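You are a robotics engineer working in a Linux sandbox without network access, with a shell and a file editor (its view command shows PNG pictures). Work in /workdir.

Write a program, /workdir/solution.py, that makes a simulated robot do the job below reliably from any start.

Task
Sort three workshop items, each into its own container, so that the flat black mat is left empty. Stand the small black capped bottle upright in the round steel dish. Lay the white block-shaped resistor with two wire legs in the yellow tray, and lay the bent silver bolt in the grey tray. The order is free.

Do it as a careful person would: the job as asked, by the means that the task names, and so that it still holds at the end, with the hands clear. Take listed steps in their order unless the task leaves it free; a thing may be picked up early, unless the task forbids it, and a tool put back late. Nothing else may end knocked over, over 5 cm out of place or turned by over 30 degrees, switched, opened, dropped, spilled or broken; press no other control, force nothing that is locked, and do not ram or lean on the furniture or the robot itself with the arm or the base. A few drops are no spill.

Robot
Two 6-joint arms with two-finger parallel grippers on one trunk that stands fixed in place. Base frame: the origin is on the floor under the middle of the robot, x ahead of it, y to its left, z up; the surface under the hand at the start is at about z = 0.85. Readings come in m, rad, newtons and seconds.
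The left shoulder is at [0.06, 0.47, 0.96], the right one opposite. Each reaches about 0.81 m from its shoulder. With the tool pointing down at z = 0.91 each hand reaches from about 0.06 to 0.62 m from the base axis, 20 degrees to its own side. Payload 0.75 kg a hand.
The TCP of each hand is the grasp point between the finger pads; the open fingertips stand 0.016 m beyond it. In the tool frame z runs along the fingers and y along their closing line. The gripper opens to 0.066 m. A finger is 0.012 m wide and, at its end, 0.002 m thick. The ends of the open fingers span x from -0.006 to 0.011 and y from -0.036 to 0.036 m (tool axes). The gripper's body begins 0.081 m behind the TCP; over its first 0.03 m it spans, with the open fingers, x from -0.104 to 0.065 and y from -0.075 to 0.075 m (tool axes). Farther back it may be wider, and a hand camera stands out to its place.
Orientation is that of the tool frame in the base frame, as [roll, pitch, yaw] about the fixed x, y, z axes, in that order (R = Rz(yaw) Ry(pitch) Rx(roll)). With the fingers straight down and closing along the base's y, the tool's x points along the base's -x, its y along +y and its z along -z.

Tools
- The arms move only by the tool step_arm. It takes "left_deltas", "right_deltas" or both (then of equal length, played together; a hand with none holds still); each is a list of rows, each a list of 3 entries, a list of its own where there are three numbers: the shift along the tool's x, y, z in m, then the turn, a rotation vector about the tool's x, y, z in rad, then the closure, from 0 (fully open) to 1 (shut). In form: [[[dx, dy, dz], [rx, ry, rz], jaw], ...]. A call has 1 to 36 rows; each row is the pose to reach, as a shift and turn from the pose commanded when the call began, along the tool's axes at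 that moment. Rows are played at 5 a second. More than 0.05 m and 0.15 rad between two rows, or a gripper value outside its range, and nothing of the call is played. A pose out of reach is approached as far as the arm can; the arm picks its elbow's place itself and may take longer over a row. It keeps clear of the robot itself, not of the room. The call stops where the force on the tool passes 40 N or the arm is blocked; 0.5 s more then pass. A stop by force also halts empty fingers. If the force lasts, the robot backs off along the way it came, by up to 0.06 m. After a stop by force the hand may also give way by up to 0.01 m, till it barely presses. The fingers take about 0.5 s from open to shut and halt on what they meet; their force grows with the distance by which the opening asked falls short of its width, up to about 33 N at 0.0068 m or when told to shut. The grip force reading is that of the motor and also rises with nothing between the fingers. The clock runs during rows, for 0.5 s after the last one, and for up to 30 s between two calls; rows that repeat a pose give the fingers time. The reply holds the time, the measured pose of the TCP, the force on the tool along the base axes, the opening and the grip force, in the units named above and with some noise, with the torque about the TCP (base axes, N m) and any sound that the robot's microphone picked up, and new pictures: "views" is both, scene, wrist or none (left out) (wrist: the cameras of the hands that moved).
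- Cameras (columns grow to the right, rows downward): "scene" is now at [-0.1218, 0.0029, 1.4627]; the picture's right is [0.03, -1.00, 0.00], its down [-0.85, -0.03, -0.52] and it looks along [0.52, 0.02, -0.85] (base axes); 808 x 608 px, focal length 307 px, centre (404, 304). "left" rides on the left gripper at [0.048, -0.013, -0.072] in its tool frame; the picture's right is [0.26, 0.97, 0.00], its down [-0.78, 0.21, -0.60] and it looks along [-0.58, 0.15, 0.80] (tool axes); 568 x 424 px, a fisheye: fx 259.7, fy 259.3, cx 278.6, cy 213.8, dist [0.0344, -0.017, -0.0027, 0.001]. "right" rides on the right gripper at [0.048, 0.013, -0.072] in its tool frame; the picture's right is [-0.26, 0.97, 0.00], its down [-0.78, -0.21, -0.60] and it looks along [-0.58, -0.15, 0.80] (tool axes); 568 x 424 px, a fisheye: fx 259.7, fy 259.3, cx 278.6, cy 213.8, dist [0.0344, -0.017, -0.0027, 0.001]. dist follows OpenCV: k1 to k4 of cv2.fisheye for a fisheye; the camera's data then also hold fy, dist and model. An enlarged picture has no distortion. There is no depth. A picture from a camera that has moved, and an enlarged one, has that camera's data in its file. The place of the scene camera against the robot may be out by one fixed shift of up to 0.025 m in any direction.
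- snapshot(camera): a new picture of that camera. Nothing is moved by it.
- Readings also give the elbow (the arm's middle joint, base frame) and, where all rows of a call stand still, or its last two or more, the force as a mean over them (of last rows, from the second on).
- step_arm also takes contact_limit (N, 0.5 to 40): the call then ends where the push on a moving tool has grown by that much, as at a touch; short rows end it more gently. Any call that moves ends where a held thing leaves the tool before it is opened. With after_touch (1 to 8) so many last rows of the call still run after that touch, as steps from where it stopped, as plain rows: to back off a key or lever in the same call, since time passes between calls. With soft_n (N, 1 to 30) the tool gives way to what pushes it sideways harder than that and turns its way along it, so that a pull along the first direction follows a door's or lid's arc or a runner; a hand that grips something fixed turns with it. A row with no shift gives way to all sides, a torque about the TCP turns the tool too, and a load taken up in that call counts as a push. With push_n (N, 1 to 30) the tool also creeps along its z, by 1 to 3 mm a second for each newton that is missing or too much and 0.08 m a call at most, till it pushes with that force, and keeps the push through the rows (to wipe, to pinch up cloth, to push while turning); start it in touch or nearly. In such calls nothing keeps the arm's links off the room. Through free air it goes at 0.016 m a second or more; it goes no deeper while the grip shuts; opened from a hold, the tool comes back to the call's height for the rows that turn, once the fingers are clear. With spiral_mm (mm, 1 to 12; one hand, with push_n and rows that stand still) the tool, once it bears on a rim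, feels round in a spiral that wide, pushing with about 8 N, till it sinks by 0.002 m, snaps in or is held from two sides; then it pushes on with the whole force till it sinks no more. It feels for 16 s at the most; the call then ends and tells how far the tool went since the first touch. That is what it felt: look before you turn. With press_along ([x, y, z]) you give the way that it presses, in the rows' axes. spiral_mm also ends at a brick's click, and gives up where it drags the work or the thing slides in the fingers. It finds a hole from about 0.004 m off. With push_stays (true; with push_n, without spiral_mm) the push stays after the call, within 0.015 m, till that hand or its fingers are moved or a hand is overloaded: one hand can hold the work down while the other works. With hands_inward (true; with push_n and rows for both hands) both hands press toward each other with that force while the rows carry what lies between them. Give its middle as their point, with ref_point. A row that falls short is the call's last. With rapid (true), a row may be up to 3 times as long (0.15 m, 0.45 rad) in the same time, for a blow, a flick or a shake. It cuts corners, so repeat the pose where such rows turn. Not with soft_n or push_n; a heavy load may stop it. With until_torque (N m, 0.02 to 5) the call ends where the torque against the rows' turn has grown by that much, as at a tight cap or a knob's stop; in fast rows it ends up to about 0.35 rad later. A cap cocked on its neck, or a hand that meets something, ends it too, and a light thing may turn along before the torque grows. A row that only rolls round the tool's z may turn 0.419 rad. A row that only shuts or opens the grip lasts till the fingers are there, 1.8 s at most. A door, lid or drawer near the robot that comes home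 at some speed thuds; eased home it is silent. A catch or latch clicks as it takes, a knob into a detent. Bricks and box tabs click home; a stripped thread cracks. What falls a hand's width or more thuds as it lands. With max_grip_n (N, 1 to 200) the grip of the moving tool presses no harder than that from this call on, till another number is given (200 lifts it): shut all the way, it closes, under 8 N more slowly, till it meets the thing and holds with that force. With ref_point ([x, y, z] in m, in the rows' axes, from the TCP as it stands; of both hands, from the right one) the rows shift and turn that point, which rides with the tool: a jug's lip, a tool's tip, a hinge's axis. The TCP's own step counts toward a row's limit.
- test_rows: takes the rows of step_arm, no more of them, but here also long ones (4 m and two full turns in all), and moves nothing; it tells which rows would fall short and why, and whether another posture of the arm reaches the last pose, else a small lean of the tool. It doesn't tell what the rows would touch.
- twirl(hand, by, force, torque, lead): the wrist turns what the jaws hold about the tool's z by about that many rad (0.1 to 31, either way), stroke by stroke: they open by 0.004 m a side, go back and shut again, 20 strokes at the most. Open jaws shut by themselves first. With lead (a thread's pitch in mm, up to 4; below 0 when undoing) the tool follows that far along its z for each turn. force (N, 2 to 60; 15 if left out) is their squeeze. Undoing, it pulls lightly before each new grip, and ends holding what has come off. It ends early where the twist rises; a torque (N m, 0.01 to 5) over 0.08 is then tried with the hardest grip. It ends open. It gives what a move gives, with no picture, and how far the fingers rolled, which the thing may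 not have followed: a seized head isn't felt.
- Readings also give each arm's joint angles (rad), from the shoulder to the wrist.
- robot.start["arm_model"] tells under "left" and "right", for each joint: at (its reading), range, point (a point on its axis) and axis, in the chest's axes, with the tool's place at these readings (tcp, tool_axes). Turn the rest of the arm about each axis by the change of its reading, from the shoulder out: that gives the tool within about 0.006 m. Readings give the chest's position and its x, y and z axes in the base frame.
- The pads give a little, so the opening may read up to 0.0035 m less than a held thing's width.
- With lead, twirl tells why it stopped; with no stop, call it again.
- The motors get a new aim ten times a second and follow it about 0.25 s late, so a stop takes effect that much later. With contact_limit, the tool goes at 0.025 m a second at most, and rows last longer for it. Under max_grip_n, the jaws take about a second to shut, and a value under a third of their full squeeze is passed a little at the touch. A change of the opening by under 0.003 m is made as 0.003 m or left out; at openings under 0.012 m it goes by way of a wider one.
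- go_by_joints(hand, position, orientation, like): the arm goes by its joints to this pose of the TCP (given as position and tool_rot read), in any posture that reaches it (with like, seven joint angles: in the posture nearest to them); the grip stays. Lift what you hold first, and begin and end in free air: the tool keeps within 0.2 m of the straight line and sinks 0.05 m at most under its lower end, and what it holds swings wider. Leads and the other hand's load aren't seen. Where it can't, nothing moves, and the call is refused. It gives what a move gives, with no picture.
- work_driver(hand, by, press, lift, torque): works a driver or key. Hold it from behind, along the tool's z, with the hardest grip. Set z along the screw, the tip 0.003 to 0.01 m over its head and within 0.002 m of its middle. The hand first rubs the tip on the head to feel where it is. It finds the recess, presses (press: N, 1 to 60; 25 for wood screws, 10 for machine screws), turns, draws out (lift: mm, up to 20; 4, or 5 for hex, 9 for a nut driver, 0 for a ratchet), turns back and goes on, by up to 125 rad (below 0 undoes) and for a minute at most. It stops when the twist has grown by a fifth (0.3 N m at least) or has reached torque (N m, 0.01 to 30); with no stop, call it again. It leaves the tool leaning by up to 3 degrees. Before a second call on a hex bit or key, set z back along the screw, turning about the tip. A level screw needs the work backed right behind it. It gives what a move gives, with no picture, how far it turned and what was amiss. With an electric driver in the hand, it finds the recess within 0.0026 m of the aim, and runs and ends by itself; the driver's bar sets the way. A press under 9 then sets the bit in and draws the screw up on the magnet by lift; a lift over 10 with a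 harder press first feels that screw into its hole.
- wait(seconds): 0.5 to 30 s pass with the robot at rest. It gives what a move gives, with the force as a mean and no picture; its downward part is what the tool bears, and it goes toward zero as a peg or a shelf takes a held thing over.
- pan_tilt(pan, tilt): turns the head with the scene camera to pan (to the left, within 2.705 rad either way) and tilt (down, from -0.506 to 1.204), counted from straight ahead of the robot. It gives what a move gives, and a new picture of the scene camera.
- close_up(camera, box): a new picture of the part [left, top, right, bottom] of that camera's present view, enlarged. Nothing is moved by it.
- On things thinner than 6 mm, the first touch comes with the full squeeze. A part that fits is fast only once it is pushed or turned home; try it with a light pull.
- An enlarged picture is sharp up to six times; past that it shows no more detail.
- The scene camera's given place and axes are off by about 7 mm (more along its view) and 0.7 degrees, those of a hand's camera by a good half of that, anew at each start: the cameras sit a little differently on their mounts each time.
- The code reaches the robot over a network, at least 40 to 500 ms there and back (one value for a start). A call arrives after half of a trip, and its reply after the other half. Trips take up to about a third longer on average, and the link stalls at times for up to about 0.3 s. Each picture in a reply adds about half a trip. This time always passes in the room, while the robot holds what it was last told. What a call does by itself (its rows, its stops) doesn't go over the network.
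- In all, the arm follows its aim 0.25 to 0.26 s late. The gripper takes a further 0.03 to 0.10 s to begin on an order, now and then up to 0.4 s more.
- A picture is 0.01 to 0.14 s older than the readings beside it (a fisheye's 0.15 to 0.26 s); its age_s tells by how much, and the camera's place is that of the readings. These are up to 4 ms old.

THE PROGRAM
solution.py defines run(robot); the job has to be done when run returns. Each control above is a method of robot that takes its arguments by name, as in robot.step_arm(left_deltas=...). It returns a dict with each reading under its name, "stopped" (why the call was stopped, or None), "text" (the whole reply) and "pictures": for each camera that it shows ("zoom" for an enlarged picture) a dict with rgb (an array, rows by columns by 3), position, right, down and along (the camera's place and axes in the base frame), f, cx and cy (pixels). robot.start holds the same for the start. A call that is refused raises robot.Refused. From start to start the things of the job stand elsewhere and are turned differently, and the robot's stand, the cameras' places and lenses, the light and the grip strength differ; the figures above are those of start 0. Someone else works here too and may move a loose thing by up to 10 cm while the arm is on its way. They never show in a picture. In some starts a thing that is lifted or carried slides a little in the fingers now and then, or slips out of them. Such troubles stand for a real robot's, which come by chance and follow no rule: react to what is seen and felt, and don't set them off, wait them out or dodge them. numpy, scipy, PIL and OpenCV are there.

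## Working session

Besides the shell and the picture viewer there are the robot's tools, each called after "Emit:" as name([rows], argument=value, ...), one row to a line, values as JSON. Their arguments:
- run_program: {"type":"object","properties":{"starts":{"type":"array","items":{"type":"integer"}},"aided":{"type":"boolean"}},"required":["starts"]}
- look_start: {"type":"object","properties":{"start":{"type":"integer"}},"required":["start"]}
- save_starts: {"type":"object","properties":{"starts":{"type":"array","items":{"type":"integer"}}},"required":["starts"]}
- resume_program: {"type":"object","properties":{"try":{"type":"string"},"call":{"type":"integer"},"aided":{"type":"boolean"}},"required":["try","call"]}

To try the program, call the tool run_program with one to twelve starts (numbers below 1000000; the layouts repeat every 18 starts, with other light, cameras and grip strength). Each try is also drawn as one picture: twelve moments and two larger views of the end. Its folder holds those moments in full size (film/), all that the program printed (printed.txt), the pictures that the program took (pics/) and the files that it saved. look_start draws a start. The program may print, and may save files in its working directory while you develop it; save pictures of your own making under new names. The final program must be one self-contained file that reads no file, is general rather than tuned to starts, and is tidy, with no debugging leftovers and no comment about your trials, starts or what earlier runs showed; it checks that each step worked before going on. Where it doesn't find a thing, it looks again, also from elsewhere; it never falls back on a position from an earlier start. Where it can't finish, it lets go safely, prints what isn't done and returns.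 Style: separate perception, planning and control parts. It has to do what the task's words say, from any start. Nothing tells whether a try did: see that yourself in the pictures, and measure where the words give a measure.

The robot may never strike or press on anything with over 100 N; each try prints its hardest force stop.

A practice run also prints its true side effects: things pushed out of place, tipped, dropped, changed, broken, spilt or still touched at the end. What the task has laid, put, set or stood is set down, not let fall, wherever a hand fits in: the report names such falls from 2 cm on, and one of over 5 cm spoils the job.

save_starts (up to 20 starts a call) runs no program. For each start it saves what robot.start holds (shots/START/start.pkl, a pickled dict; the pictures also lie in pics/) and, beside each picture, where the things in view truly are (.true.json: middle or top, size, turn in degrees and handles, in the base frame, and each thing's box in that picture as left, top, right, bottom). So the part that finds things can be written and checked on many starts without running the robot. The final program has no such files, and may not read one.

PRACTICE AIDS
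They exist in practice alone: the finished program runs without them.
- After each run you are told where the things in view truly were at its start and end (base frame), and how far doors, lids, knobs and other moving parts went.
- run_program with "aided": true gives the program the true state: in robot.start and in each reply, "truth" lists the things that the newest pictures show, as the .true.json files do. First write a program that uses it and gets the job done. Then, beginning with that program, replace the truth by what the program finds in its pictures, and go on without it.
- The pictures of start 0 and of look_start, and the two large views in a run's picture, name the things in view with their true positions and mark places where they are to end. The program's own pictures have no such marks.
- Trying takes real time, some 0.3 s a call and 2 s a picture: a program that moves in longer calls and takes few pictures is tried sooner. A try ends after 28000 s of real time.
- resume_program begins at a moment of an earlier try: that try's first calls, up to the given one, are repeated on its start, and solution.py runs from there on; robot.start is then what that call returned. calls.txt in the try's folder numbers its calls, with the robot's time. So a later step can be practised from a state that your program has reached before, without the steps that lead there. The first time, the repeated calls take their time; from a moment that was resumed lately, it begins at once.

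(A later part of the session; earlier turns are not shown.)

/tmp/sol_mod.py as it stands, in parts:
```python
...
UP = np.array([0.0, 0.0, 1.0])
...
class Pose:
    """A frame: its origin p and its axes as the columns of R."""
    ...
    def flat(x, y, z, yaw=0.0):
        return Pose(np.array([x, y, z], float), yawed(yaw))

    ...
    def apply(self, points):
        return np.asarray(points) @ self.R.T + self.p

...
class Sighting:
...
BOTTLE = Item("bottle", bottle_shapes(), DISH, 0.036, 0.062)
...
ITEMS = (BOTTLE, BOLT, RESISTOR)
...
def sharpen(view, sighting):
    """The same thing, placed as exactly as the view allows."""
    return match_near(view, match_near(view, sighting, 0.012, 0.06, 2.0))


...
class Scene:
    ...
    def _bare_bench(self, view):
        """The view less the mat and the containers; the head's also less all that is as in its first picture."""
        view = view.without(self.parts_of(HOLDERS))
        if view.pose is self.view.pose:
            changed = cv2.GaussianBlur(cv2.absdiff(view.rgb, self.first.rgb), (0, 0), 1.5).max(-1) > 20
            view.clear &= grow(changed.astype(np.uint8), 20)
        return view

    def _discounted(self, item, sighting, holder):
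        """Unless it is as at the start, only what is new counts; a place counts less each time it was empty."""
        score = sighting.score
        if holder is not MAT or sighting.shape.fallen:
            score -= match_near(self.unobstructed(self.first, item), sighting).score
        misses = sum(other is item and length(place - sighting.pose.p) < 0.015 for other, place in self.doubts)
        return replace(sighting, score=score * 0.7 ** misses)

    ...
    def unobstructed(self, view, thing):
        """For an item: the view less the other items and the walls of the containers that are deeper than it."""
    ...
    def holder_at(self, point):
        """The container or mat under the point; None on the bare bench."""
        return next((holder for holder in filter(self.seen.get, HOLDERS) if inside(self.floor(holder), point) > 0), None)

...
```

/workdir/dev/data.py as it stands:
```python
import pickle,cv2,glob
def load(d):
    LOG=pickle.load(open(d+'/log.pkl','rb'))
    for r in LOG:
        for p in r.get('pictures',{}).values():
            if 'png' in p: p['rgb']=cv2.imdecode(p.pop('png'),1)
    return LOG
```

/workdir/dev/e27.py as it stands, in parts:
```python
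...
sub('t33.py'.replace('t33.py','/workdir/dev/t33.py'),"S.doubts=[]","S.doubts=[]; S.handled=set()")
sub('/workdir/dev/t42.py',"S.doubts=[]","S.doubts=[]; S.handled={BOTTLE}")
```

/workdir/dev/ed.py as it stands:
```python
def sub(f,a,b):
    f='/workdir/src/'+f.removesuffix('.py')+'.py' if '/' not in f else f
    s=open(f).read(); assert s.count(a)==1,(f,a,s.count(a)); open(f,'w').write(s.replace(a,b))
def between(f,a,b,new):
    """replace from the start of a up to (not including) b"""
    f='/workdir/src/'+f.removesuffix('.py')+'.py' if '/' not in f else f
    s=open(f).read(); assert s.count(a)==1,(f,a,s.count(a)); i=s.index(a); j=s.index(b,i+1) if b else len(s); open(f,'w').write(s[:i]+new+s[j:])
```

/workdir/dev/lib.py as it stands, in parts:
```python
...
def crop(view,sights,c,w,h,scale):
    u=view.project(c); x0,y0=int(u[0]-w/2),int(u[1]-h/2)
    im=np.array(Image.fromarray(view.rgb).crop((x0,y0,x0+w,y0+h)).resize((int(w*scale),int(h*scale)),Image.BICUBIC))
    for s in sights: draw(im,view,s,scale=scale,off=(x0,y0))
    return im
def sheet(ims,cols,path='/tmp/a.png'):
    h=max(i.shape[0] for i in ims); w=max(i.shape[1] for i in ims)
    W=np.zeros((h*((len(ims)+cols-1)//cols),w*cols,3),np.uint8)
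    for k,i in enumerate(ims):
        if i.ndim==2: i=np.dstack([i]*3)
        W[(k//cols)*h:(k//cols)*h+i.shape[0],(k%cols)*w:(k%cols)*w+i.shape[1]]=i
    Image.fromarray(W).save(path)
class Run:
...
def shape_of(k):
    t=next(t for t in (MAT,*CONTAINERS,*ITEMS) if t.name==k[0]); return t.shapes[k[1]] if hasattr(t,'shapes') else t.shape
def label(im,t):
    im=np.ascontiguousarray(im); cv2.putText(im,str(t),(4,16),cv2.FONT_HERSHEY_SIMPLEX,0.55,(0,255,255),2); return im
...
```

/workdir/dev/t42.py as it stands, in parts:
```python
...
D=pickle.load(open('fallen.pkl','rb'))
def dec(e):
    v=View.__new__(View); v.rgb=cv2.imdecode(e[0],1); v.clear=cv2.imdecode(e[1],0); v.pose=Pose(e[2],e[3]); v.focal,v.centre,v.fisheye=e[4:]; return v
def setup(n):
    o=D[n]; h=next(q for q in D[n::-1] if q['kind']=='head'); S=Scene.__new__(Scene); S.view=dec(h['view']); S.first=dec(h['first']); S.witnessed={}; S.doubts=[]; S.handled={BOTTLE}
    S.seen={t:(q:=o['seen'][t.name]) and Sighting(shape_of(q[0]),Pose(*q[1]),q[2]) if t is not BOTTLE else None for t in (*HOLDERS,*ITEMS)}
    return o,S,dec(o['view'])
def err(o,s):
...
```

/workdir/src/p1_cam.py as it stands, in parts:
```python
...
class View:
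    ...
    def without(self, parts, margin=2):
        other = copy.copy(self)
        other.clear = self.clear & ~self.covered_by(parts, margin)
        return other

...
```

```bash
cd /workdir/dev; python s2.py 015 7 | cut -c1-200 | grep -A8 "start9[0135]\|start82"; grep -h "dish \[\|MOVED" ../runs/015_start9[01]/dev.txt | cut -c1-150; python - <<'E'
from lib import *
R=Run('95'); prev=None
for i,r in enumerate(R.LOG):
    for t in r.get('truth',[]):
        if t['name']=='ribbon cable' and 'centre' in t and t['centre'][0]<0.49:
            k=(t['centre'],{a:b for a,b in t.items() if a in('joint','turned','yaw','tilt')})
            if k!=prev: print(i,k); prev=k
E
```

```text
== 015_start82
[56 137s] T 1 [401 -33 859] y0 tilt 90 S 1 0.50 [400 -31 859] y89 | l c1.51+1.95 l42 r0 steel op0.062 |  -0.5 g34.3 STOP !in the fingers !in the fingers
[77 205s] T 1 [389 -60 859] y88 tilt 90 S 1 0.50 [390 -59 859] y82 | l c1.51+1.95 l42 r0 steel op0.062 |  -1.1 g34.3 |  -1.0
[114 301s] T 0 [300 187 864 ] y0 tilt 0 S 0 0.88 [302 187 864] y0
== 015_start89
[34 68s] T 1 [379 -11 859] y0 tilt 90 S 1 0.77 [375 -12 859] y-157 | r c1.21+2.69 l36 r0 steel op0.062 |  0.1 g33.9 |  -0.1
[99 214s] T 1 [402 152 850] y0 tilt 90 S 1 0.74 [402 153 850] y41 | l c3.55+2.47 l37 r-10 steel op0.049 |  -0.5 g34.6 |  -0.5
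[137 307s] T 0 [307 207 864 ] y0 tilt 0 S 0 0.89 [306 206 864] y0
== 015_start90
[33 71s] T 1 [349 467 864] y-178 tilt 90 S 1 0.62 [347 468 864] y-178 | l c10.72+1.95 l46 r20 steel op0.062 |  0.0 g31.3 !where it was |  0.0
[72 175s] T 1 [352 465 864] y-178 tilt 90 S 1 0.56 [350 466 864] y-178 | l c9.41+1.49 l51 r20 steel op0.062 |  0.2 g30.4 !where it was |  0.5
[109 280s] T 1 [361 399 864] y-168 tilt 90 S 1 0.85 [359 400 864] y-168 | l c1.56+1.95 l42 r0 steel op0.062 | T 1.5 g33.4 |  0.4
[167 425s] T 1 [437 296 850] y109 tilt 90 S 1 0.74 [437 297 850] y107 | l c1.18+2.47 l36 r0 steel op0.062 |  -0.6 g33.6 |  0.3
[205 524s] T 0 [351 414 864 ] y0 tilt 0 S 0 0.81 [351 416 864] y0
== 015_start91
[35 68s] T 1 [439 191 850] y0 tilt 90 S 1 0.71 [439 194 850] y78 | l c6.89+2.87 l21 r-20 None op0.049 |  0.4 g34.7 |  -0.3
[68 152s] T 1 [506 405 851] y-150 tilt 95 S 1 0.52 [525 418 850] y31 | l c0.50+3.90 l24 r0 steel op0.062 !than it seemed
[76 198s] T 1 [506 405 851] y-150 tilt 95 S 1 1.11 [505 406 850] y-149 | l c1.55+1.95 l42 r0 steel op0.062 |  -1.7 g33.8 |  0.5
[136 333s] T 1 [377 148 850] y0 tilt 90 S 1 0.80 [374 149 850] y168 | l c3.63+2.86 l21 r10 None op0.049 |  0.0 g34.7 |  0.5
[175 422s] T 1 [501 411 852] y148 tilt 86 S 1 1.17 [501 412 850] y148 | l c1.53+1.95 l42 r0 steel op0.062 |  0.1 g34.5 |  -0.7
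[214 510s] T 0 [330 240 864 ] y0 tilt 0 S 0 0.84 [330 240 864] y0
== 015_start92
[35 77s] T 1 [351 95 864] y0 tilt 90 S 1 0.80 [346 94 864] y179 | l c5.42+2.47 l41 r-20 steel op0.062 |  -0.1 g33.7 | T 0.8
--
== 015_start93
[34 64s] T 1 [488 311 850] y61 tilt 90 S -
[43 110s] T 1 [488 311 850] y61 tilt 90 S 1 0.78 [488 313 850] y63 | l c8.15+1.95 l46 r-20 steel op0.049 |  0.5 g34.5 |  -1.2
[100 243s] T 1 [465 270 850] y58 tilt 90 S 1 0.81 [466 272 850] y59 | l c1.48+2.86 l21 r-10 None op0.062 |  0.4 g34.5 |  -0.0
[136 333s] T 1 [518 478 849] y151 tilt 90 S 1 1.24 [514 480 850] y151 | l c1.54+1.95 l42 r0 steel op0.062 |  -0.9 g33.5 | T 2.8
[177 427s] T 1 [384 375 864] y135 tilt 90 S 1 0.80 [381 376 864] y135 | l c1.70+1.95 l42 r0 steel op0.062 |  -0.6 g33.8 |  0.4
[220 522s] T 0 [390 363 864 ] y0 tilt 0 S 0 0.85 [388 363 864] y0
== 015_start94
[35 70s] T 1 [485 6 859] y0 tilt 91 S 1 0.67 [482 9 859] y116 | l c1.49+1.95 l42 r0 steel op0.062 |  -1.8 g33.8 |  -0.2
--
== 015_start95
[35 72s] T 1 [315 383 864] y-47 tilt 90 S 1 0.65 [313 381 864] y-46 | l c6.31+2.63 l41 r20 steel op0.062 |  -0.2 g34.8 |  0.1
[96 240s] T 1 [350 216 850] y0 tilt 90 S 1 0.77 [350 215 850] y-30 | l c1.49+2.03 l42 r0 steel op0.062 |  -1.7 g33.8 |  -0.4
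[136 340s] T 0 [313 349 864 ] y0 tilt 0 S 0 0.75 [311 348 864] y0
[1 4s]    truth steel parts dish [0.361, 0.398, 0.871] yaw -83.0 tilt 0 [0.85, 0.892]
[8 12s] PLAN bottle left cost 0.00 0.00 lean 0 roll 0 steel dish [361.2 392.3 864. ] y30 op 0.062 shapes 0 0 cpu 0.7
[22 51s]    truth steel parts dish [0.355, 0.431, 0.871] yaw -81.0 tilt 0 [0.85, 0.892]
[33 71s] PLAN bottle left cost 10.72 1.95 lean 46 roll 20 steel dish [355.  425.2 864. ] y165 op 0.062 shapes 1 0 cpu 27.6
[45 126s]    truth steel parts dish [0.357, 0.422, 0.871] yaw -79.0 tilt 0 [0.85, 0.893]
[47 132s]   MOVED steel dish 0.42
[65 166s]    truth steel parts dish [0.357, 0.429, 0.871] yaw -78.0 tilt 0 [0.85, 0.892]
[72 175s] PLAN bottle left cost 9.41 1.49 lean 51 roll 20 steel dish [357.4 424.1 864. ] y-165 op 0.062 shapes 1 0 cpu 28.2
[84 233s]    truth steel parts dish [0.358, 0.416, 0.871] yaw -78.0 tilt 0 [0.85, 0.892]
[86 239s]   MOVED steel dish 0.46
[103 272s]    truth steel parts dish [0.358, 0.418, 0.871] yaw -78.0 tilt 0 [0.85, 0.892]
[109 280s] PLAN bottle left cost 1.56 1.95 lean 42 roll 0 steel dish [357.8 412.1 864. ] y135 op 0.062 shapes 1 0 cpu 39.9
[147 381s] PLAN bottle left cost 0.00 0.00 lean 0 roll 0 steel dish [358.2 412.  864. ] y0 op 0.062 shapes 0 0 cpu 0.6
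[167 425s] PLAN bottle left cost 1.18 2.47 lean 36 roll 0 steel dish [358.1 412.  864. ] y135 op 0.062 shapes 1 0 cpu 38.8
[3 10s]    truth steel parts dish [0.338, 0.227, 0.871] yaw -79.0 tilt 0 [0.85, 0.892]
[8 12s] PLAN bottle left cost 0.12 0.12 lean 12 roll 0 steel dish [345.4 237.3 864. ] y0 op 0.062 shapes 0 0 cpu 0.7
[41 115s]    truth steel parts dish [0.34, 0.225, 0.88] yaw -79.0 tilt 13 [0.836, 0.923]
[43 116s]    truth steel parts dish [0.332, 0.229, 0.878] yaw -78.0 tilt 11 [0.838, 0.918]
[45 118s]    truth steel parts dish [0.333, 0.228, 0.883] yaw -79.0 tilt 19 [0.829, 0.937]
[46 119s]    truth steel parts dish [0.335, 0.227, 0.887] yaw -80.0 tilt 26 [0.823, 0.951]
[47 121s]    truth steel parts dish [0.337, 0.226, 0.888] yaw -81.0 tilt 28 [0.82, 0.957]
[48 122s]    truth steel parts dish [0.325, 0.229, 0.871] yaw -97.0 tilt 1 [0.849, 0.894]
[68 152s] PLAN bottle left cost 0.50 3.90 lean 24 roll 0 steel dish [332.7 239.1 864. ] y-120 op 0.062 shapes 1 0 cpu 4.1
[76 198s] PLAN bottle left cost 1.55 1.95 lean 42 roll 0 steel dish [332.7 239.1 864. ] y-165 op 0.062 shapes 1 0 cpu 3.6
[113 290s] PLAN bottle left cost 0.00 0.00 lean 0 roll 0 steel dish [332.6 239.1 864. ] y0 op 0.062 shapes 0 0 cpu 0.6
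[175 422s] PLAN bottle left cost 1.53 1.95 lean 42 roll 0 steel dish [332.7 239.2 864. ] y-165 op 0.062 shapes 1 0 cpu 2.6
0 ([0.469, 0.15, 0.866], {})
104 ([0.466, 0.16, 0.861], {})
107 ([0.464, 0.161, 0.861], {})
```

```bash
cd /workdir/dev; python mk_fallen.py 014 015 2>&1 | tail -2; python - <<'E'
from t42 import *
print(len(D),D[0].keys())
E
cat mk_fallen.py | head -30
```

```text
359 105 264
359 dict_keys(['run', 'kind', 'k', 'i', 'c', 'ax', 'view', 'first', 'seen'])
from lib import *
import sys,os
# data set of bottle views with the true pose
out=pickle.load(open('fallen.pkl','rb')) if os.path.exists('fallen.pkl') else []
done={o['run'] for o in out}
def both(r):
    T={t['name']:t for t in r.get('truth',[]) if 'centre' in t}; return T.get('flux bottle'),T.get('flux bottle cap')
for d in sum((sorted(glob.glob('/workdir/runs/'+p+'*')) for p in sys.argv[1:]),[]):
    name=d.split('/')[-1]
    if name in done: continue
    R=Run(d); B=[both(r) for r in R.LOG]
    b0=next(b for b,c in B if b); off=(R.seen('bottle').pose.p-b0['centre'])*[1,1,0]
    def truth_at(i):
        js=[j for j in range(i,i-3,-1) if B[j][0]]
        if not js: return
        b=B[js[0]][0]
        for j in sorted(range(len(B)),key=lambda j:abs(j-i))[:40]:
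            q,c=B[j]
            if q and c and length(np.subtract(q['centre'],b['centre']))<0.0025 and abs(q['yaw']-b['yaw'])<12:
                dd=np.subtract(c['centre'],q['centre']); ax=yawed(np.arctan2(dd[1],dd[0]))@pitched(np.radians(b['tilt']))@UP
                return np.array(b['centre'])+off+0.0015*ax,ax
    last=[]; k=0
    for e in R.EV:
        if e[0]=='scene':
            k=[s[1] for s in R.scenes].index(e[1]); t=truth_at(e[1])
            if t and k and t[0][2]>0.86 and not any(length(t[0]-l)<0.008 for l in last) and len(last)<8:
                last.append(t[0]); n=0
                out.append(dict(run=name,kind='head',k=k,i=e[1],c=t[0],ax=t[1]))
            else: n=9
        if e[0]=='look' and k and n<3 and e[5]>0.045 and (t:=truth_at(e[1])):
```

```bash
cd /workdir/dev; python - <<'E'
from ed import *
sub('/workdir/dev/t42.py',"    return o,S,dec(o['view'])","""    e=next(e for e in pickle.load(open('/workdir/runs/'+o['run']+'/ev.pkl','rb')) if e[0]=='scene')[3]
    S.first=S.first.without([Pose(*q[1]).apply(p) for t in ITEMS if (q:=e[t.name]) for p in shape_of(q[0]).parts],4)
    return o,S,dec(o['view'])""")
E
cat > t60.py <<'E'
from t42 import *
def one(n):
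    o,S,v=setup(n); v=S.unobstructed(v,BOTTLE); h=S.holder_at(o['c']); v=v if h else S._bare_bench(S.unobstructed(S.view,BOTTLE))
    tilt=np.arccos(o['ax'][2]); sh=min(BOTTLE.shapes,key=lambda s:abs(np.arccos(s.proper.R[2,2])-tilt))
    s=Sighting(sh,Pose.flat(*(o['c']-UP*sh.proper.apply([0,0,0.0295])[2]),np.arctan2(o['ax'][1],o['ax'][0]) if sh.period else 0),0)
    q=sharpen(v,s); return n,o['run'][-2:],h.name[:5] if h else 'bench',q.score,S._discounted(BOTTLE,q,h).score,q
if __name__=='__main__':
    cv2.setNumThreads(1); R=[one(n) for n,o in enumerate(D) if o['kind']=='head']; R.sort(key=lambda r:r[4]); ims=[]
    print(len(R),np.array([r[4] for r in R])[:40])
    for n,run,h,a,b,q in R[:15]:
        o,S,v=setup(n); ims.append(label(crop(v,[q],o['c'],160,160,1.6),'%s %s %.2f %.2f'%(run,h,a,b)))
    sheet(ims,5)
E
python t60.py
```

```text
105 [0.5  0.51 0.56 0.57 0.57 0.57 0.59 0.6  0.61 0.61 0.65 0.65 0.65 0.66 0.67 0.68 0.68 0.68 0.7  0.7  0.71 0.72 0.72 0.72 0.72 0.72 0.73 0.73 0.73 0.73 0.73 0.73 0.73 0.74 0.74 0.74 0.74 0.74 0.74
 0.74]
```

View /tmp/a.png

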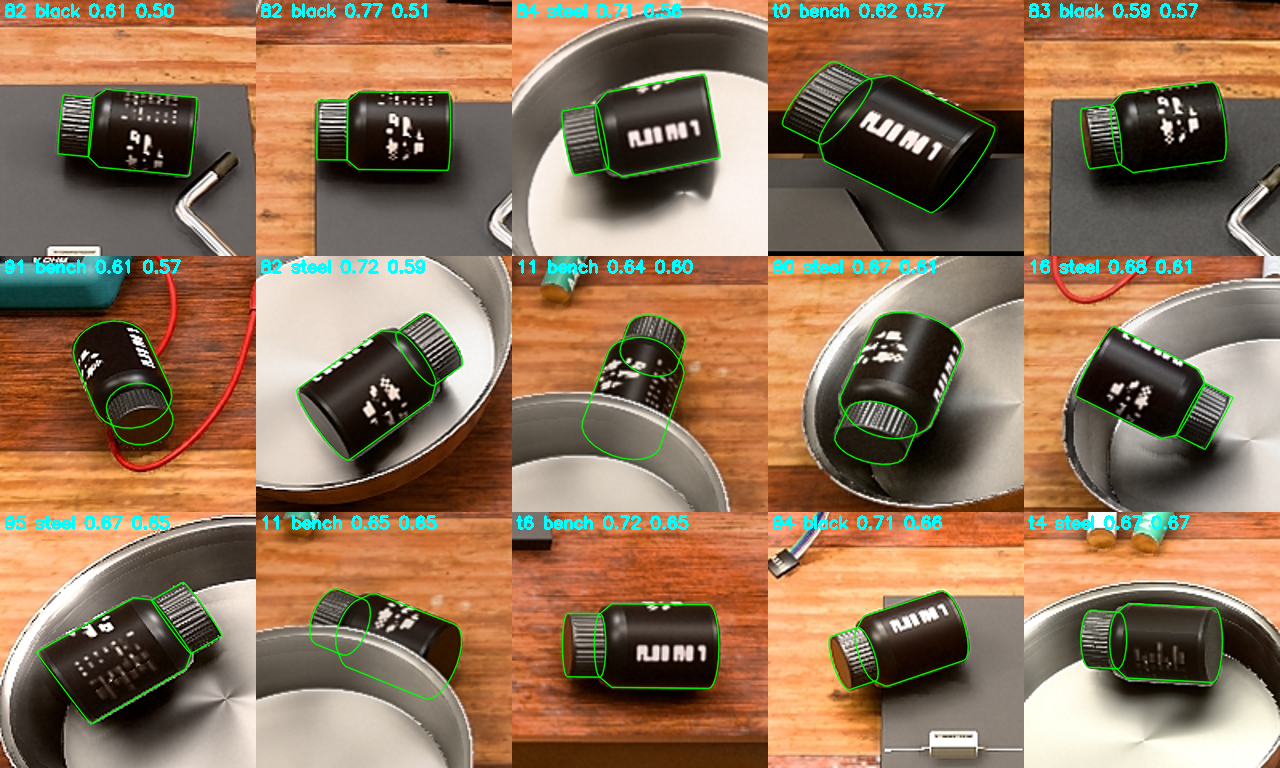

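```bash
cd /workdir; ls; wc -l src/*.py; cat build.sh; cat dev/s.py
```

```text
build.sh
dev
pics
runs
shots
solution.py
src
src_v1
src_v2
start0
tab.py
  101 src/p0_head.py
  173 src/p1_cam.py
  306 src/p2_shape.py
  121 src/p3_calib.py
   96 src/p4_map.py
  199 src/p5_scene.py
  236 src/p6_plan.py
  187 src/p7_ctl.py
  213 src/p8_task.py
 1632 total
#!/bin/bash
cd /workdir; cat src/p*.py > solution.py; [ "$1" = dev ] && cat dev/rec.py >> solution.py; python -c "import ast;ast.parse(open('solution.py').read())"; wc -l solution.py
import sys,glob,re
# short digest of runs: python s.py <run number or prefix> [regex]
pat=re.compile(sys.argv[2] if len(sys.argv)>2 else r'SLIDE|MOVED|PLAN|TROUBLE|STOP|SOUND|LOST|REFUSED|Error|CUT|line ')
for d in sorted(glob.glob('/workdir/runs/'+sys.argv[1]+'*')):
    try: L=open(d+'/dev.txt').read().split('\n')
    except FileNotFoundError: print(d,'no log'); continue
    print('==',d.split('/')[-1],'fails',sum('PLACE FAILED' in l for l in L),'looks',sum(' look ' in l for l in L))
    for l in L:
        if pat.search(l): print(l[:210])
```

```bash
cd /workdir; cat src/p0_head.py src/p1_cam.py src/p2_shape.py
```

```text
"""Clear the black mat: bottle into the steel dish, resistor into the yellow tray, bolt into the grey tray.

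Perception  The head camera maps the bench from above and finds things by their outlines. Each hand
            picture is matched to the wood grain of that map, which tells where the fingers truly are.
Planning    Chooses the hand, the grasp and the way of setting down within the arms' reach.
Control     Moves the arms, making up for the friction of their joints.
Task        Pick, carry, set down and check, with a fresh look before every step.

Lengths are in metres, angles in radians. Unless said otherwise, places are in the frame of the map.
"""
import copy
import functools
import itertools
from contextlib import contextmanager
from dataclasses import dataclass, replace

import cv2
import numpy as np
from scipy.optimize import least_squares
from scipy.spatial import ConvexHull
from scipy.spatial.transform import Rotation

BENCH_Z = 0.85
UP = np.array([0.0, 0.0, 1.0])
TOOL_DOWN = np.diag([-1.0, 1.0, -1.0])
FULL_OPENING = 0.066
FINGERTIP = np.array([0.0037, 0.0, 0.016])


class Trouble(Exception):
    """A step did not work; the job goes on from a fresh look at the bench."""


def turn(vector):
    return Rotation.from_rotvec(vector).as_matrix()


def turn_vector(matrix):
    return Rotation.from_matrix(matrix).as_rotvec()


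def yawed(angle):
    return turn(angle * UP)


def pitched(angle):
    return turn([0.0, angle, 0.0])


def wrap(angle, period=2 * np.pi):
    return (angle + period / 2) % period - period / 2


def ramp(values, zero, one):
    return np.clip((values - zero) / (one - zero), 0, 1).astype(np.float32)


def length(vector):
    return float(np.linalg.norm(vector))


@dataclass(frozen=True, eq=False)
class Pose:
    """A frame: its origin p and its axes as the columns of R."""
    p: np.ndarray
    R: np.ndarray

    @staticmethod
    def flat(x, y, z, yaw=0.0):
        return Pose(np.array([x, y, z], float), yawed(yaw))

    @property
    def yaw(self):
        return float(np.arctan2(self.R[1, 0], self.R[0, 0]))

    def __matmul__(self, other):
        return Pose(self.p + self.R @ other.p, self.R @ other.R)

    def inverse(self):
        return Pose(-self.R.T @ self.p, self.R.T)

    def apply(self, points):
        return np.asarray(points) @ self.R.T + self.p

    def shifted(self, shift):
        return Pose(self.p + shift, self.R)

    def raised(self, height):
        return self.shifted(height * UP)

    def nudged(self, step):
        """Shifted by step[:3] and turned about its own origin by step[3:], both in outer axes."""
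        return Pose(self.p + step[:3], turn(step[3:]) @ self.R)

    def distance(self, other):
        return length(other.p - self.p)

    def angle(self, other):
        return length(turn_vector(other.R @ self.R.T))


# ---------------------------------------------------------------------------------------------------
# Perception: cameras and colours
# ---------------------------------------------------------------------------------------------------

FISHEYE_FIELD = 1.08


class Grid:
    """A square-pixel raster on a level plane; rows run along x, columns along y."""

    def __init__(self, centre, half, pitch, z):
        self.count = 2 * np.ceil(np.broadcast_to(half, 2) / pitch).astype(int) + 1
        self.origin = np.asarray(centre[:2], float) - (self.count // 2) * pitch
        self.pitch, self.z = pitch, z

    def finer(self, times):
        """The same area with each cell split so many times both ways."""
        other = copy.copy(self)
        other.count, other.pitch = self.count * times, self.pitch / times
        other.origin = self.origin - (self.pitch - other.pitch) / 2
        return other

    def shrink(self, image):
        """An image of a finer grid, averaged over this one's cells."""
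        return cv2.resize(image, tuple(self.count[::-1]), interpolation=cv2.INTER_AREA)

    def points(self):
        rows, columns = np.indices(self.count)
        return self.to_world(np.stack([columns, rows], -1))

    def to_world(self, pixels):
        xy = self.origin + np.asarray(pixels)[..., ::-1] * self.pitch
        return np.concatenate([xy, np.full_like(xy[..., :1], self.z)], -1)

    def to_pixels(self, points):
        return ((np.asarray(points)[..., :2] - self.origin) / self.pitch)[..., ::-1]


class View:
    """A picture with its camera model (pinhole or fisheye) and a mask of the pixels that show the room."""

    def __init__(self, picture):
        self.rgb = picture["rgb"]
        axes = np.array([picture["right"], picture["down"], picture["along"]]).T
        self.pose = Pose(np.array(picture["position"], float), Rotation.from_matrix(axes).as_matrix())
        self.focal = np.array([picture["f"], picture.get("fy", picture["f"])], float)
        self.centre = np.array([picture["cx"], picture["cy"]], float)
        self.fisheye = picture.get("dist")
        self.clear = np.ones(self.rgb.shape[:2], np.uint8)
        if self.fisheye is not None:
            off_axis = np.linalg.norm((np.indices(self.clear.shape[::-1]).T - self.centre) / self.focal, axis=-1)
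            self.clear[off_axis > FISHEYE_FIELD] = 0

    @property
    def looks_down(self):
        return self.pose.R[2, 2] < -0.15

    def at(self, pose):
        other = copy.copy(self)
        other.pose = pose
        return other

    def covered_by(self, parts, margin=0):
        """The mask of the pixels that the convex parts hide, widened by so many pixels."""
        mask = np.zeros_like(self.clear)
        for part in parts:
            pixels = np.clip(self.project(part), -4000, 4000)
            cv2.fillConvexPoly(mask, cv2.convexHull(np.rint(pixels).astype(np.int32)), 1)
        return grow(mask, margin) if margin else mask

    def without(self, parts, margin=2):
        other = copy.copy(self)
        other.clear = self.clear & ~self.covered_by(parts, margin)
        return other

    def project(self, points):
        local = (np.asarray(points) - self.pose.p) @ self.pose.R
        if self.fisheye is None:
            return local[..., :2] / np.maximum(local[..., 2:], 1e-6) * self.focal + self.centre
        off_axis = np.maximum(np.linalg.norm(local[..., :2], axis=-1, keepdims=True), 1e-9)
        angle = np.minimum(np.arctan2(off_axis, local[..., 2:]), 1.6)
        stretch = np.polyval([*self.fisheye[::-1], 1.0], angle * angle)
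        return local[..., :2] / off_axis * angle * stretch * self.focal + self.centre

    def sample(self, image, points):
        """The values of an image of this view's size at the pixels that show a raster of points."""
        return cv2.remap(image, self.project(points).astype(np.float32), None, cv2.INTER_LINEAR).astype(np.float32)

    def onto_plane(self, points, z):
        """Where the points appear on the level plane at height z, seen from this camera."""
        rays = np.asarray(points) - self.pose.p
        return self.pose.p + rays * ((z - self.pose.p[2]) / np.minimum(rays[..., 2:], -1e-3))

    def from_above(self, grid):
        """The picture laid onto the grid, and the mask of what it shows there."""
        points = grid.points()
        pixels = self.project(points).astype(np.float32)
        middle = points[len(points) // 2, points.shape[1] // 2]
        blur = 0.4 * grid.pitch * self.focal[0] / length(middle - self.pose.p)
        source = cv2.GaussianBlur(self.rgb, (0, 0), blur) if blur > 0.6 else self.rgb
        return (cv2.remap(source, pixels, None, cv2.INTER_LINEAR).astype(np.float32),
                cv2.remap(self.clear, pixels, None, cv2.INTER_NEAREST).astype(np.float32))


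def stitch(views):
    """One wide view out of equally enlarged parts of the same camera's picture."""
    whole = copy.copy(views[0])
    whole.centre = np.max([view.centre for view in views], axis=0)
    size = np.max([whole.centre - view.centre + view.rgb.shape[1::-1] for view in views], axis=0).astype(int)
    total, weight = np.zeros((size[1], size[0], 3), np.float32), np.zeros((size[1], size[0]), np.float32)
    for view in views:
        scale = whole.focal / view.focal
        warp = np.c_[np.diag(scale), whole.centre - scale * view.centre]
        inward = cv2.distanceTransform(np.pad(view.clear, 1), cv2.DIST_L1, 3)[1:-1, 1:-1] - 0.99
        share = cv2.warpAffine(inward, warp, tuple(size)) ** 2
        total += share[..., None] * cv2.warpAffine(view.rgb, warp, tuple(size), flags=cv2.INTER_CUBIC,
                                                   borderMode=cv2.BORDER_REPLICATE)
        weight += share
    whole.rgb = np.rint(total / np.maximum(weight, 1e-9)[..., None]).astype(np.uint8)
    whole.clear = (weight > 0).astype(np.uint8)
    return whole


def disc(radius):
    size = 2 * max(1, round(radius)) + 1
    return cv2.getStructuringElement(cv2.MORPH_ELLIPSE, (size, size))


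def grow(mask, pixels):
    return cv2.dilate(mask, disc(pixels))


def warmth(rgb):
    return (rgb[..., 0] - rgb[..., 2]) / (rgb.max(-1) + 12)


def hue(rgb):
    """0 for red, 1 for yellow."""
    return (rgb[..., 1] - rgb[..., 2]) / np.maximum(rgb[..., 0] - rgb[..., 2], 8)


def saturation(rgb):
    return (rgb.max(-1) - rgb.min(-1)) / (rgb.max(-1) + 12)


def neutral(rgb):
    return ramp(saturation(rgb), 0.33, 0.2)


def dark_neutral(rgb):
    return np.maximum(neutral(rgb) * ramp(rgb[..., 1], 175, 145), ramp(rgb.max(-1), 60, 35))


def light_neutral(rgb):
    return neutral(rgb) * (0.7 * ramp(rgb[..., 1], 15, 35) + 0.3 * ramp(rgb[..., 1], 90, 140))


def yellow(rgb):
    return ramp(hue(rgb), 0.52, 0.64) * ramp(warmth(rgb), 0.2, 0.33)


def wood(rgb, least_warmth=0.25):
    return (warmth(rgb) > least_warmth) & (hue(rgb) < 0.64) & (rgb[..., 0] > 65)


def pallor(rgb):
    return rgb.min(-1) / 255


def white(rgb):
    return ramp(rgb.min(-1), 90, 180) * ramp(saturation(rgb), 0.36, 0.14)


# ---------------------------------------------------------------------------------------------------
# Perception: the things of the job
# ---------------------------------------------------------------------------------------------------

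def block(size_x, size_y, bottom, top, corner=0.0):
    """Corner points of an upright block whose upright edges are rounded."""
    angles = np.linspace(0, 2 * np.pi, 24, endpoint=False) + np.pi / 24
    round_ = np.c_[np.cos(angles), np.sin(angles)]
    ring = np.sign(round_) * (np.array([size_x, size_y]) / 2 - corner) + corner * round_
    return np.vstack([np.c_[ring, np.full(len(ring), z)] for z in (bottom, top)])


def rod(start, end, radius):
    """Points on the two rims of a round rod."""
    start, end = np.array(start, float), np.array(end, float)
    across = np.linalg.svd([end - start])[2][1:]
    angles = np.linspace(0, 2 * np.pi, 20, endpoint=False)
    ring = radius * np.c_[np.cos(angles), np.sin(angles)] @ across
    return np.vstack([start + ring, end + ring])


def cylinder(radius, bottom, top):
    return block(2 * radius, 2 * radius, bottom, top, radius)


def filled(part, steps=5):
    """The part's points, and more along the lines from its first half to its second."""
    return np.linspace(*np.split(part, 2), steps).reshape(-1, 3)


@dataclass(eq=False)
class Shape:
    """A thing at rest, as convex parts in a frame whose origin lies on its support."""
    parts: list
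    colour: object         # picture -> 0..1, high on the thing and low around it; None if edges tell it better
    period: float          # turn after which it looks the same; 0 for a round thing
    border: float          # width of the surroundings that it is compared with
    sure: float            # score from which a match counts
    trace: float = 0.08    # score under which the thing is surely not there
    slim: float = 0.0      # patches of its colour that are wider than this are background
    glints: bool = False   # it is told by how much its colour varies from point to point
    faces: list = None     # what is looked for in pictures, if not just its parts
    sites: tuple = ()      # places for the fingers, which close along a site's y
    bite: float = 0.0      # how far the fingertips go past a site
    cant: float = 0.0      # how far the line between the fingers may well be out of level
    proper: Pose = Pose.flat(0, 0, 0)    # where the frame of the proper shape has got to, if the thing has fallen

    @property
    def fallen(self):
        return self.proper.R[2, 2] < 0.99

    def points(self):
        return np.vstack([filled(part) for part in self.parts])

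    def height(self):
        return max(part[:, 2].max() for part in self.parts)

    @property
    def radius(self):
        return max(np.linalg.norm(part[:, :2], axis=1).max() for part in self.parts)


@dataclass
class Sighting:
    shape: Shape
    pose: Pose
    score: float

    @property
    def parts(self):
        return [self.pose.apply(part) for part in self.shape.parts]

    @property
    def certainty(self):
        return self.score / self.shape.sure

    def agrees_with(self, other):
        twist = wrap(self.pose.yaw - other.pose.yaw, self.shape.period or np.pi)
        return self.shape is other.shape and self.pose.distance(other.pose) < 0.008 and abs(twist) < 0.2


@dataclass(eq=False)
class Holder:
    """The mat or a container: things rest on its floor, a block whose top is the floor's surface."""
    name: str
    shape: Shape
    floor: np.ndarray
    mouth: np.ndarray = None   # the inner edge of its rim

    @property
    def floor_z(self):
        return BENCH_Z + self.floor[:, 2].max()

    @property
    def depth(self):
        return self.shape.height - self.floor[:, 2].max()


@dataclass(eq=False)
class Item:
    """A thing to be sorted; its first shape is the one in which it stands or lies at the start."""
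    name: str
    shapes: tuple
    home: Holder
    width: float           # between the fingers
    opening: float         # of the fingers as they come down around it


MAT_SIZE, MAT_EDGE_ROUNDING = np.array([0.14, 0.118, 0.009]), 0.0005
MAT_BLOCK = block(*MAT_SIZE[:2], 0, MAT_SIZE[2])
MAT = Holder("black mat", Shape([MAT_BLOCK], dark_neutral, np.pi, 0.012, 0.35), MAT_BLOCK)

TRAY_BLOCK = block(0.1, 0.07, 0, 0.02, 0.005)
TRAY_FLOOR, TRAY_MOUTH = (block(0.094, 0.064, z, z, 0.003) for z in (0.002, 0.02))
YELLOW_TRAY = Holder("yellow tray", Shape([TRAY_BLOCK], yellow, np.pi, 0.008, 0.4), TRAY_FLOOR, TRAY_MOUTH)
GREY_TRAY = Holder("grey tray", Shape([TRAY_BLOCK], light_neutral, np.pi, 0.008, 0.5), TRAY_FLOOR, TRAY_MOUTH)
DISH = Holder("steel dish", Shape([cylinder(0.074, 0, 0.042)], light_neutral, 0, 0.01, 0.45,
                                  faces=[cylinder(0.074, 0.04, 0.042)]),
              cylinder(0.056, 0.014, 0.014), cylinder(0.069, 0.042, 0.042))
CONTAINERS = (DISH, YELLOW_TRAY, GREY_TRAY)
HOLDERS = (*CONTAINERS, MAT)


def bottle_shapes():
    """The bottle standing, lying flat, leaning on something with its cap or its foot up, and upside down."""
    radius, height, neck, cap_radius = 0.0174, 0.0585, 0.045, 0.0132
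    parts = [np.vstack([cylinder(radius, 0, 0.04), cylinder(cap_radius, 0, neck)]), cylinder(cap_radius, neck, height)]
    ends = [cylinder(radius - 0.001, 0, 0), cylinder(cap_radius, height, height)]
    shapes = []
    for tilt in np.radians([0, 90, 62, 76, 104, 118, 180]):
        axes, on_end = pitched(tilt), np.sin(tilt) < 0.1
        proper = Pose(np.array([-axes[0, 2] * height / 2, 0, -np.min(np.vstack(parts) @ axes[2])]), axes)
        if on_end:
            sites = [Pose.flat(0, 0, 0.018 + 0.01 * (tilt > 0), yaw) for yaw in np.arange(12) * np.pi / 12]
        else:
            sites = [proper @ Pose(up * UP, pitched(-np.pi / 2)) for up in (0.022, 0.029)]
        faces = [proper.apply(part) for part in (*parts, *ends)]
        shapes.append(Shape(faces[:2], None, 0 if on_end else 2 * np.pi, 0.005, 0.5 if tilt else 0.43, trace=0.24,
                            faces=faces, sites=tuple(sites), bite=0 if on_end else 0.011, cant=0 if on_end else 0.22,
                            proper=proper))
    return tuple(shapes)


def resistor_shapes():
    legs = rod((-0.0325, 0, 0.002), (0.0325, 0, 0.002), 0.0006)
    return (Shape([block(0.023, 0.009, 0, 0.009), legs], white, np.pi, 0.004, 0.3, slim=0.02,
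                  faces=[block(0.023, 0.009, 0.007, 0.009), legs], sites=(Pose.flat(0, 0, 0.0015),), cant=0.11),)


def bolt_shapes():
    """The bolt lying on either side."""
    radius, shapes = 0.0038, []
    for side in (1, -1):
        plain, bend, thread = np.array([[-0.0335, -0.013, radius], [0.003, 0.014, radius],
                                        [0.0325, -0.013, radius]]) * [side, 1, 1]
        legs = [(end - bend) / length(end - bend) for end in (plain, thread)]
        sites = tuple(Pose.flat(*(bend + 0.018 * leg)[:2], 0, np.arctan2(leg[1], leg[0])) for leg in legs)
        shapes.append(Shape([rod(bend, plain, radius), rod(bend, thread, radius)], pallor, 2 * np.pi, 0.005, 0.3,
                            glints=True, faces=[rod(bend, end, radius + 0.001) for end in (plain, thread)],
                            sites=sites, cant=0.11))
    return tuple(shapes)


BOTTLE = Item("bottle", bottle_shapes(), DISH, 0.036, 0.062)
BOLT = Item("bolt", bolt_shapes(), GREY_TRAY, 0.0075, 0.024)
RESISTOR = Item("resistor", resistor_shapes(), YELLOW_TRAY, 0.009, 0.026)
ITEMS = (BOTTLE, BOLT, RESISTOR)


@functools.cache
def finger_parts(opening):
    """The two fingers in the tool frame; each is given by its section at three heights."""
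    sections = ((0.016, (-0.0015, 0.009), (0.0, 0.0022)), (-0.012, (-0.0115, 0.0145), (0.0024, 0.014)),
                (-0.07, (-0.036, 0.027), (0.005, 0.044)))
    corners = np.array([list(itertools.product(xs, ys, [z])) for z, xs, ys in sections])
    finger = np.vstack([np.linspace(a, b, 8).reshape(-1, 3) for a, b in itertools.pairwise(corners)])
    return [(finger + [0, opening / 2, 0]) * [1, side, 1] for side in (-1, 1)]


GRIPPER_BODY = np.array(list(itertools.product(np.linspace(-0.104, 0.075, 8), np.linspace(-0.075, 0.075, 7),
                                               (-0.081, -0.111))))


@functools.cache
def gripper_points(*openings):
    return np.vstack([*(part for opening in openings for part in finger_parts(opening)), GRIPPER_BODY])


# ---------------------------------------------------------------------------------------------------
# Perception: finding things by their outlines
# ---------------------------------------------------------------------------------------------------

def painted(view, layers, grid):
    """Convex parts, each in its shade and over the ones before, as the view would show them laid onto the grid."""
    image = np.zeros(grid.count, np.uint8)
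    for part, shade in layers:
        pixels = grid.to_pixels(view.onto_plane(part, grid.z))
        cv2.fillConvexPoly(image, cv2.convexHull(np.rint(pixels * 16).astype(np.int32)), shade, shift=4)
    return image.astype(np.float32)


def edge_field(image, faint):
    """The direction of the edge at each point, as a vector at twice its angle; short for faint edges."""
    down, right = np.gradient(cv2.GaussianBlur(image, (0, 0), 1))
    return np.dstack([right ** 2 - down ** 2, 2 * right * down]) / (right ** 2 + down ** 2 + faint ** 2)[..., None]


def correlate(image, stencil):
    return cv2.matchTemplate(image, stencil, cv2.TM_CCORR)


def colour_scores(view, shape, poses, field, stencil):
    """For each pose, shifted all over the field: the shape's colour inside its outline less that around it."""
    rgb, clear = view.from_above(field)
    colour = shape.colour(rgb) * clear
    if shape.slim:
        patch = np.ones((round(shape.slim / field.pitch) | 1,) * 2)
        colour = np.maximum(colour - cv2.dilate(cv2.erode(colour + 1 - clear, patch) * clear, patch), 0)
    if shape.glints:
        clear = cv2.erode(clear, disc(0.0022 / field.pitch))
        smooth = cv2.GaussianBlur(colour, (0, 0), 0.0004 / field.pitch)
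        colour = ramp(cv2.morphologyEx(smooth, cv2.MORPH_GRADIENT, disc(0.0017 / field.pitch)), 0.09, 0.27) * clear

    def mean_under(mask):
        seen = correlate(clear, mask) / mask.sum()
        return correlate(colour, mask) / mask.sum() / np.maximum(seen, 0.3), seen

    scores = []
    for pose in poses:
        layers = [(pose.apply(part), 1) for part in shape.faces or shape.parts]
        inside = stencil.shrink(painted(view, layers, stencil.finer(3)))
        around = grow(inside, shape.border / field.pitch) - inside
        (within, seen), (without, seen_around) = mean_under(inside), mean_under(around)
        scores.append((within - without) * ramp(np.minimum(seen, seen_around), 0.15, 0.35))
    return np.array(scores)


def edge_scores(view, shape, poses, field, stencil):
    """For each pose, shifted all over the field: how well the edges in view run along those of the shape."""
    times = round(field.pitch / 0.0006)
    rgb, clear = view.from_above(field.finer(times))
    edges = field.shrink(edge_field(np.log(rgb.max(-1) + 20), 0.04) * clear[..., None])
    clear, scores = field.shrink(clear), []
    for pose in poses:
        layers = [(pose.apply(part), shade) for shade, part in enumerate(shape.faces, 4)]
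        layers.sort(key=lambda layer: -length(layer[0].mean(0) - view.pose.p))
        wanted = stencil.shrink(edge_field(painted(view, layers, stencil.finer(times)), 0.2))
        weight = np.sum(wanted ** 2, -1)
        scores.append(correlate(edges, wanted) / np.maximum(correlate(clear, weight), 0.7 * weight.sum()))
    return np.array(scores)


def peak_offset(before, middle, after):
    """Where a parabola through three neighbouring values has its top, from the middle one."""
    return np.clip(0.5 * (after - before) / np.maximum(2 * middle - before - after, 1e-9), -0.5, 0.5)


def match_outline(view, shape, centre, half, yaws, pitch):
    """The best places for the shape within half of the centre, one after the other."""
    z, poses = centre[2] + shape.height / 2, [Pose.flat(*centre, yaw) for yaw in yaws]
    corners = np.vstack([view.onto_plane(pose.apply(np.vstack(shape.parts)), z) for pose in poses])
    stencil = Grid(centre, np.minimum(np.abs(corners - centre)[:, :2].max(0), 0.15) + shape.border, pitch, z)
    search = Grid(centre, half, pitch, centre[2])
    field = Grid(centre, (search.count // 2 + stencil.count // 2 - 0.5) * pitch, pitch, z)
    scores = (colour_scores if shape.colour else edge_scores)(view, shape, poses, field, stencil)
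    padded = np.pad(scores, 1, mode="reflect" if min(scores.shape) > 1 else "edge")
    while scores.max() > 0:
        index = np.array(np.unravel_index(scores.argmax(), scores.shape))
        exact = index + [peak_offset(*(padded[tuple(index + 1 + k * axis)] for k in (-1, 0, 1)))
                         for axis in np.eye(3, dtype=int)]
        yaw = np.interp(exact[0], np.arange(len(yaws)), yaws)
        yield Sighting(shape, Pose.flat(*search.to_world(exact[:0:-1]), yaw), float(scores.max()))
        apart = np.linalg.norm(search.points() - search.to_world(index[:0:-1]), axis=-1)
        scores[:, apart < 0.7 * shape.radius] = 0


def match_near(view, sighting, half=0.003, turn_step=0.02, coarseness=1.0):
    """The best match of the same shape close to a sighting."""
    shape = sighting.shape
    yaws = sighting.pose.yaw + turn_step * np.arange(-3, 4) if shape.period else [0.0]
    pitch = coarseness * np.clip(shape.radius / 70, 0.0005, 0.001)
    matches = match_outline(view, shape, sighting.pose.p, half, yaws, pitch)
    return next(matches, replace(sighting, score=0.0))


def sharpen(view, sighting):
    """The same thing, placed as exactly as the view allows."""
    return match_near(view, match_near(view, sighting, 0.012, 0.06, 2.0))


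def candidates(view, shape, centre, half, count=3):
    """The best sightings of the shape, resting at the centre's height and within half of it."""
    yaws = np.arange(0, shape.period, 0.13) if shape.period else [0.0]
    rough = match_outline(view, shape, np.asarray(centre, float), half, yaws,
                          np.clip(shape.radius / 24, 0.0012, 0.004))
    return [sharpen(view, sighting) for sighting in itertools.islice(rough, count) if sighting.certainty > 0.6]


def surest(sightings):
    """The best of the sightings, or None if it isn't good enough."""
    best = max(sightings, key=lambda sighting: sighting.certainty, default=None)
    return best if best and best.certainty >= 1 else None
```

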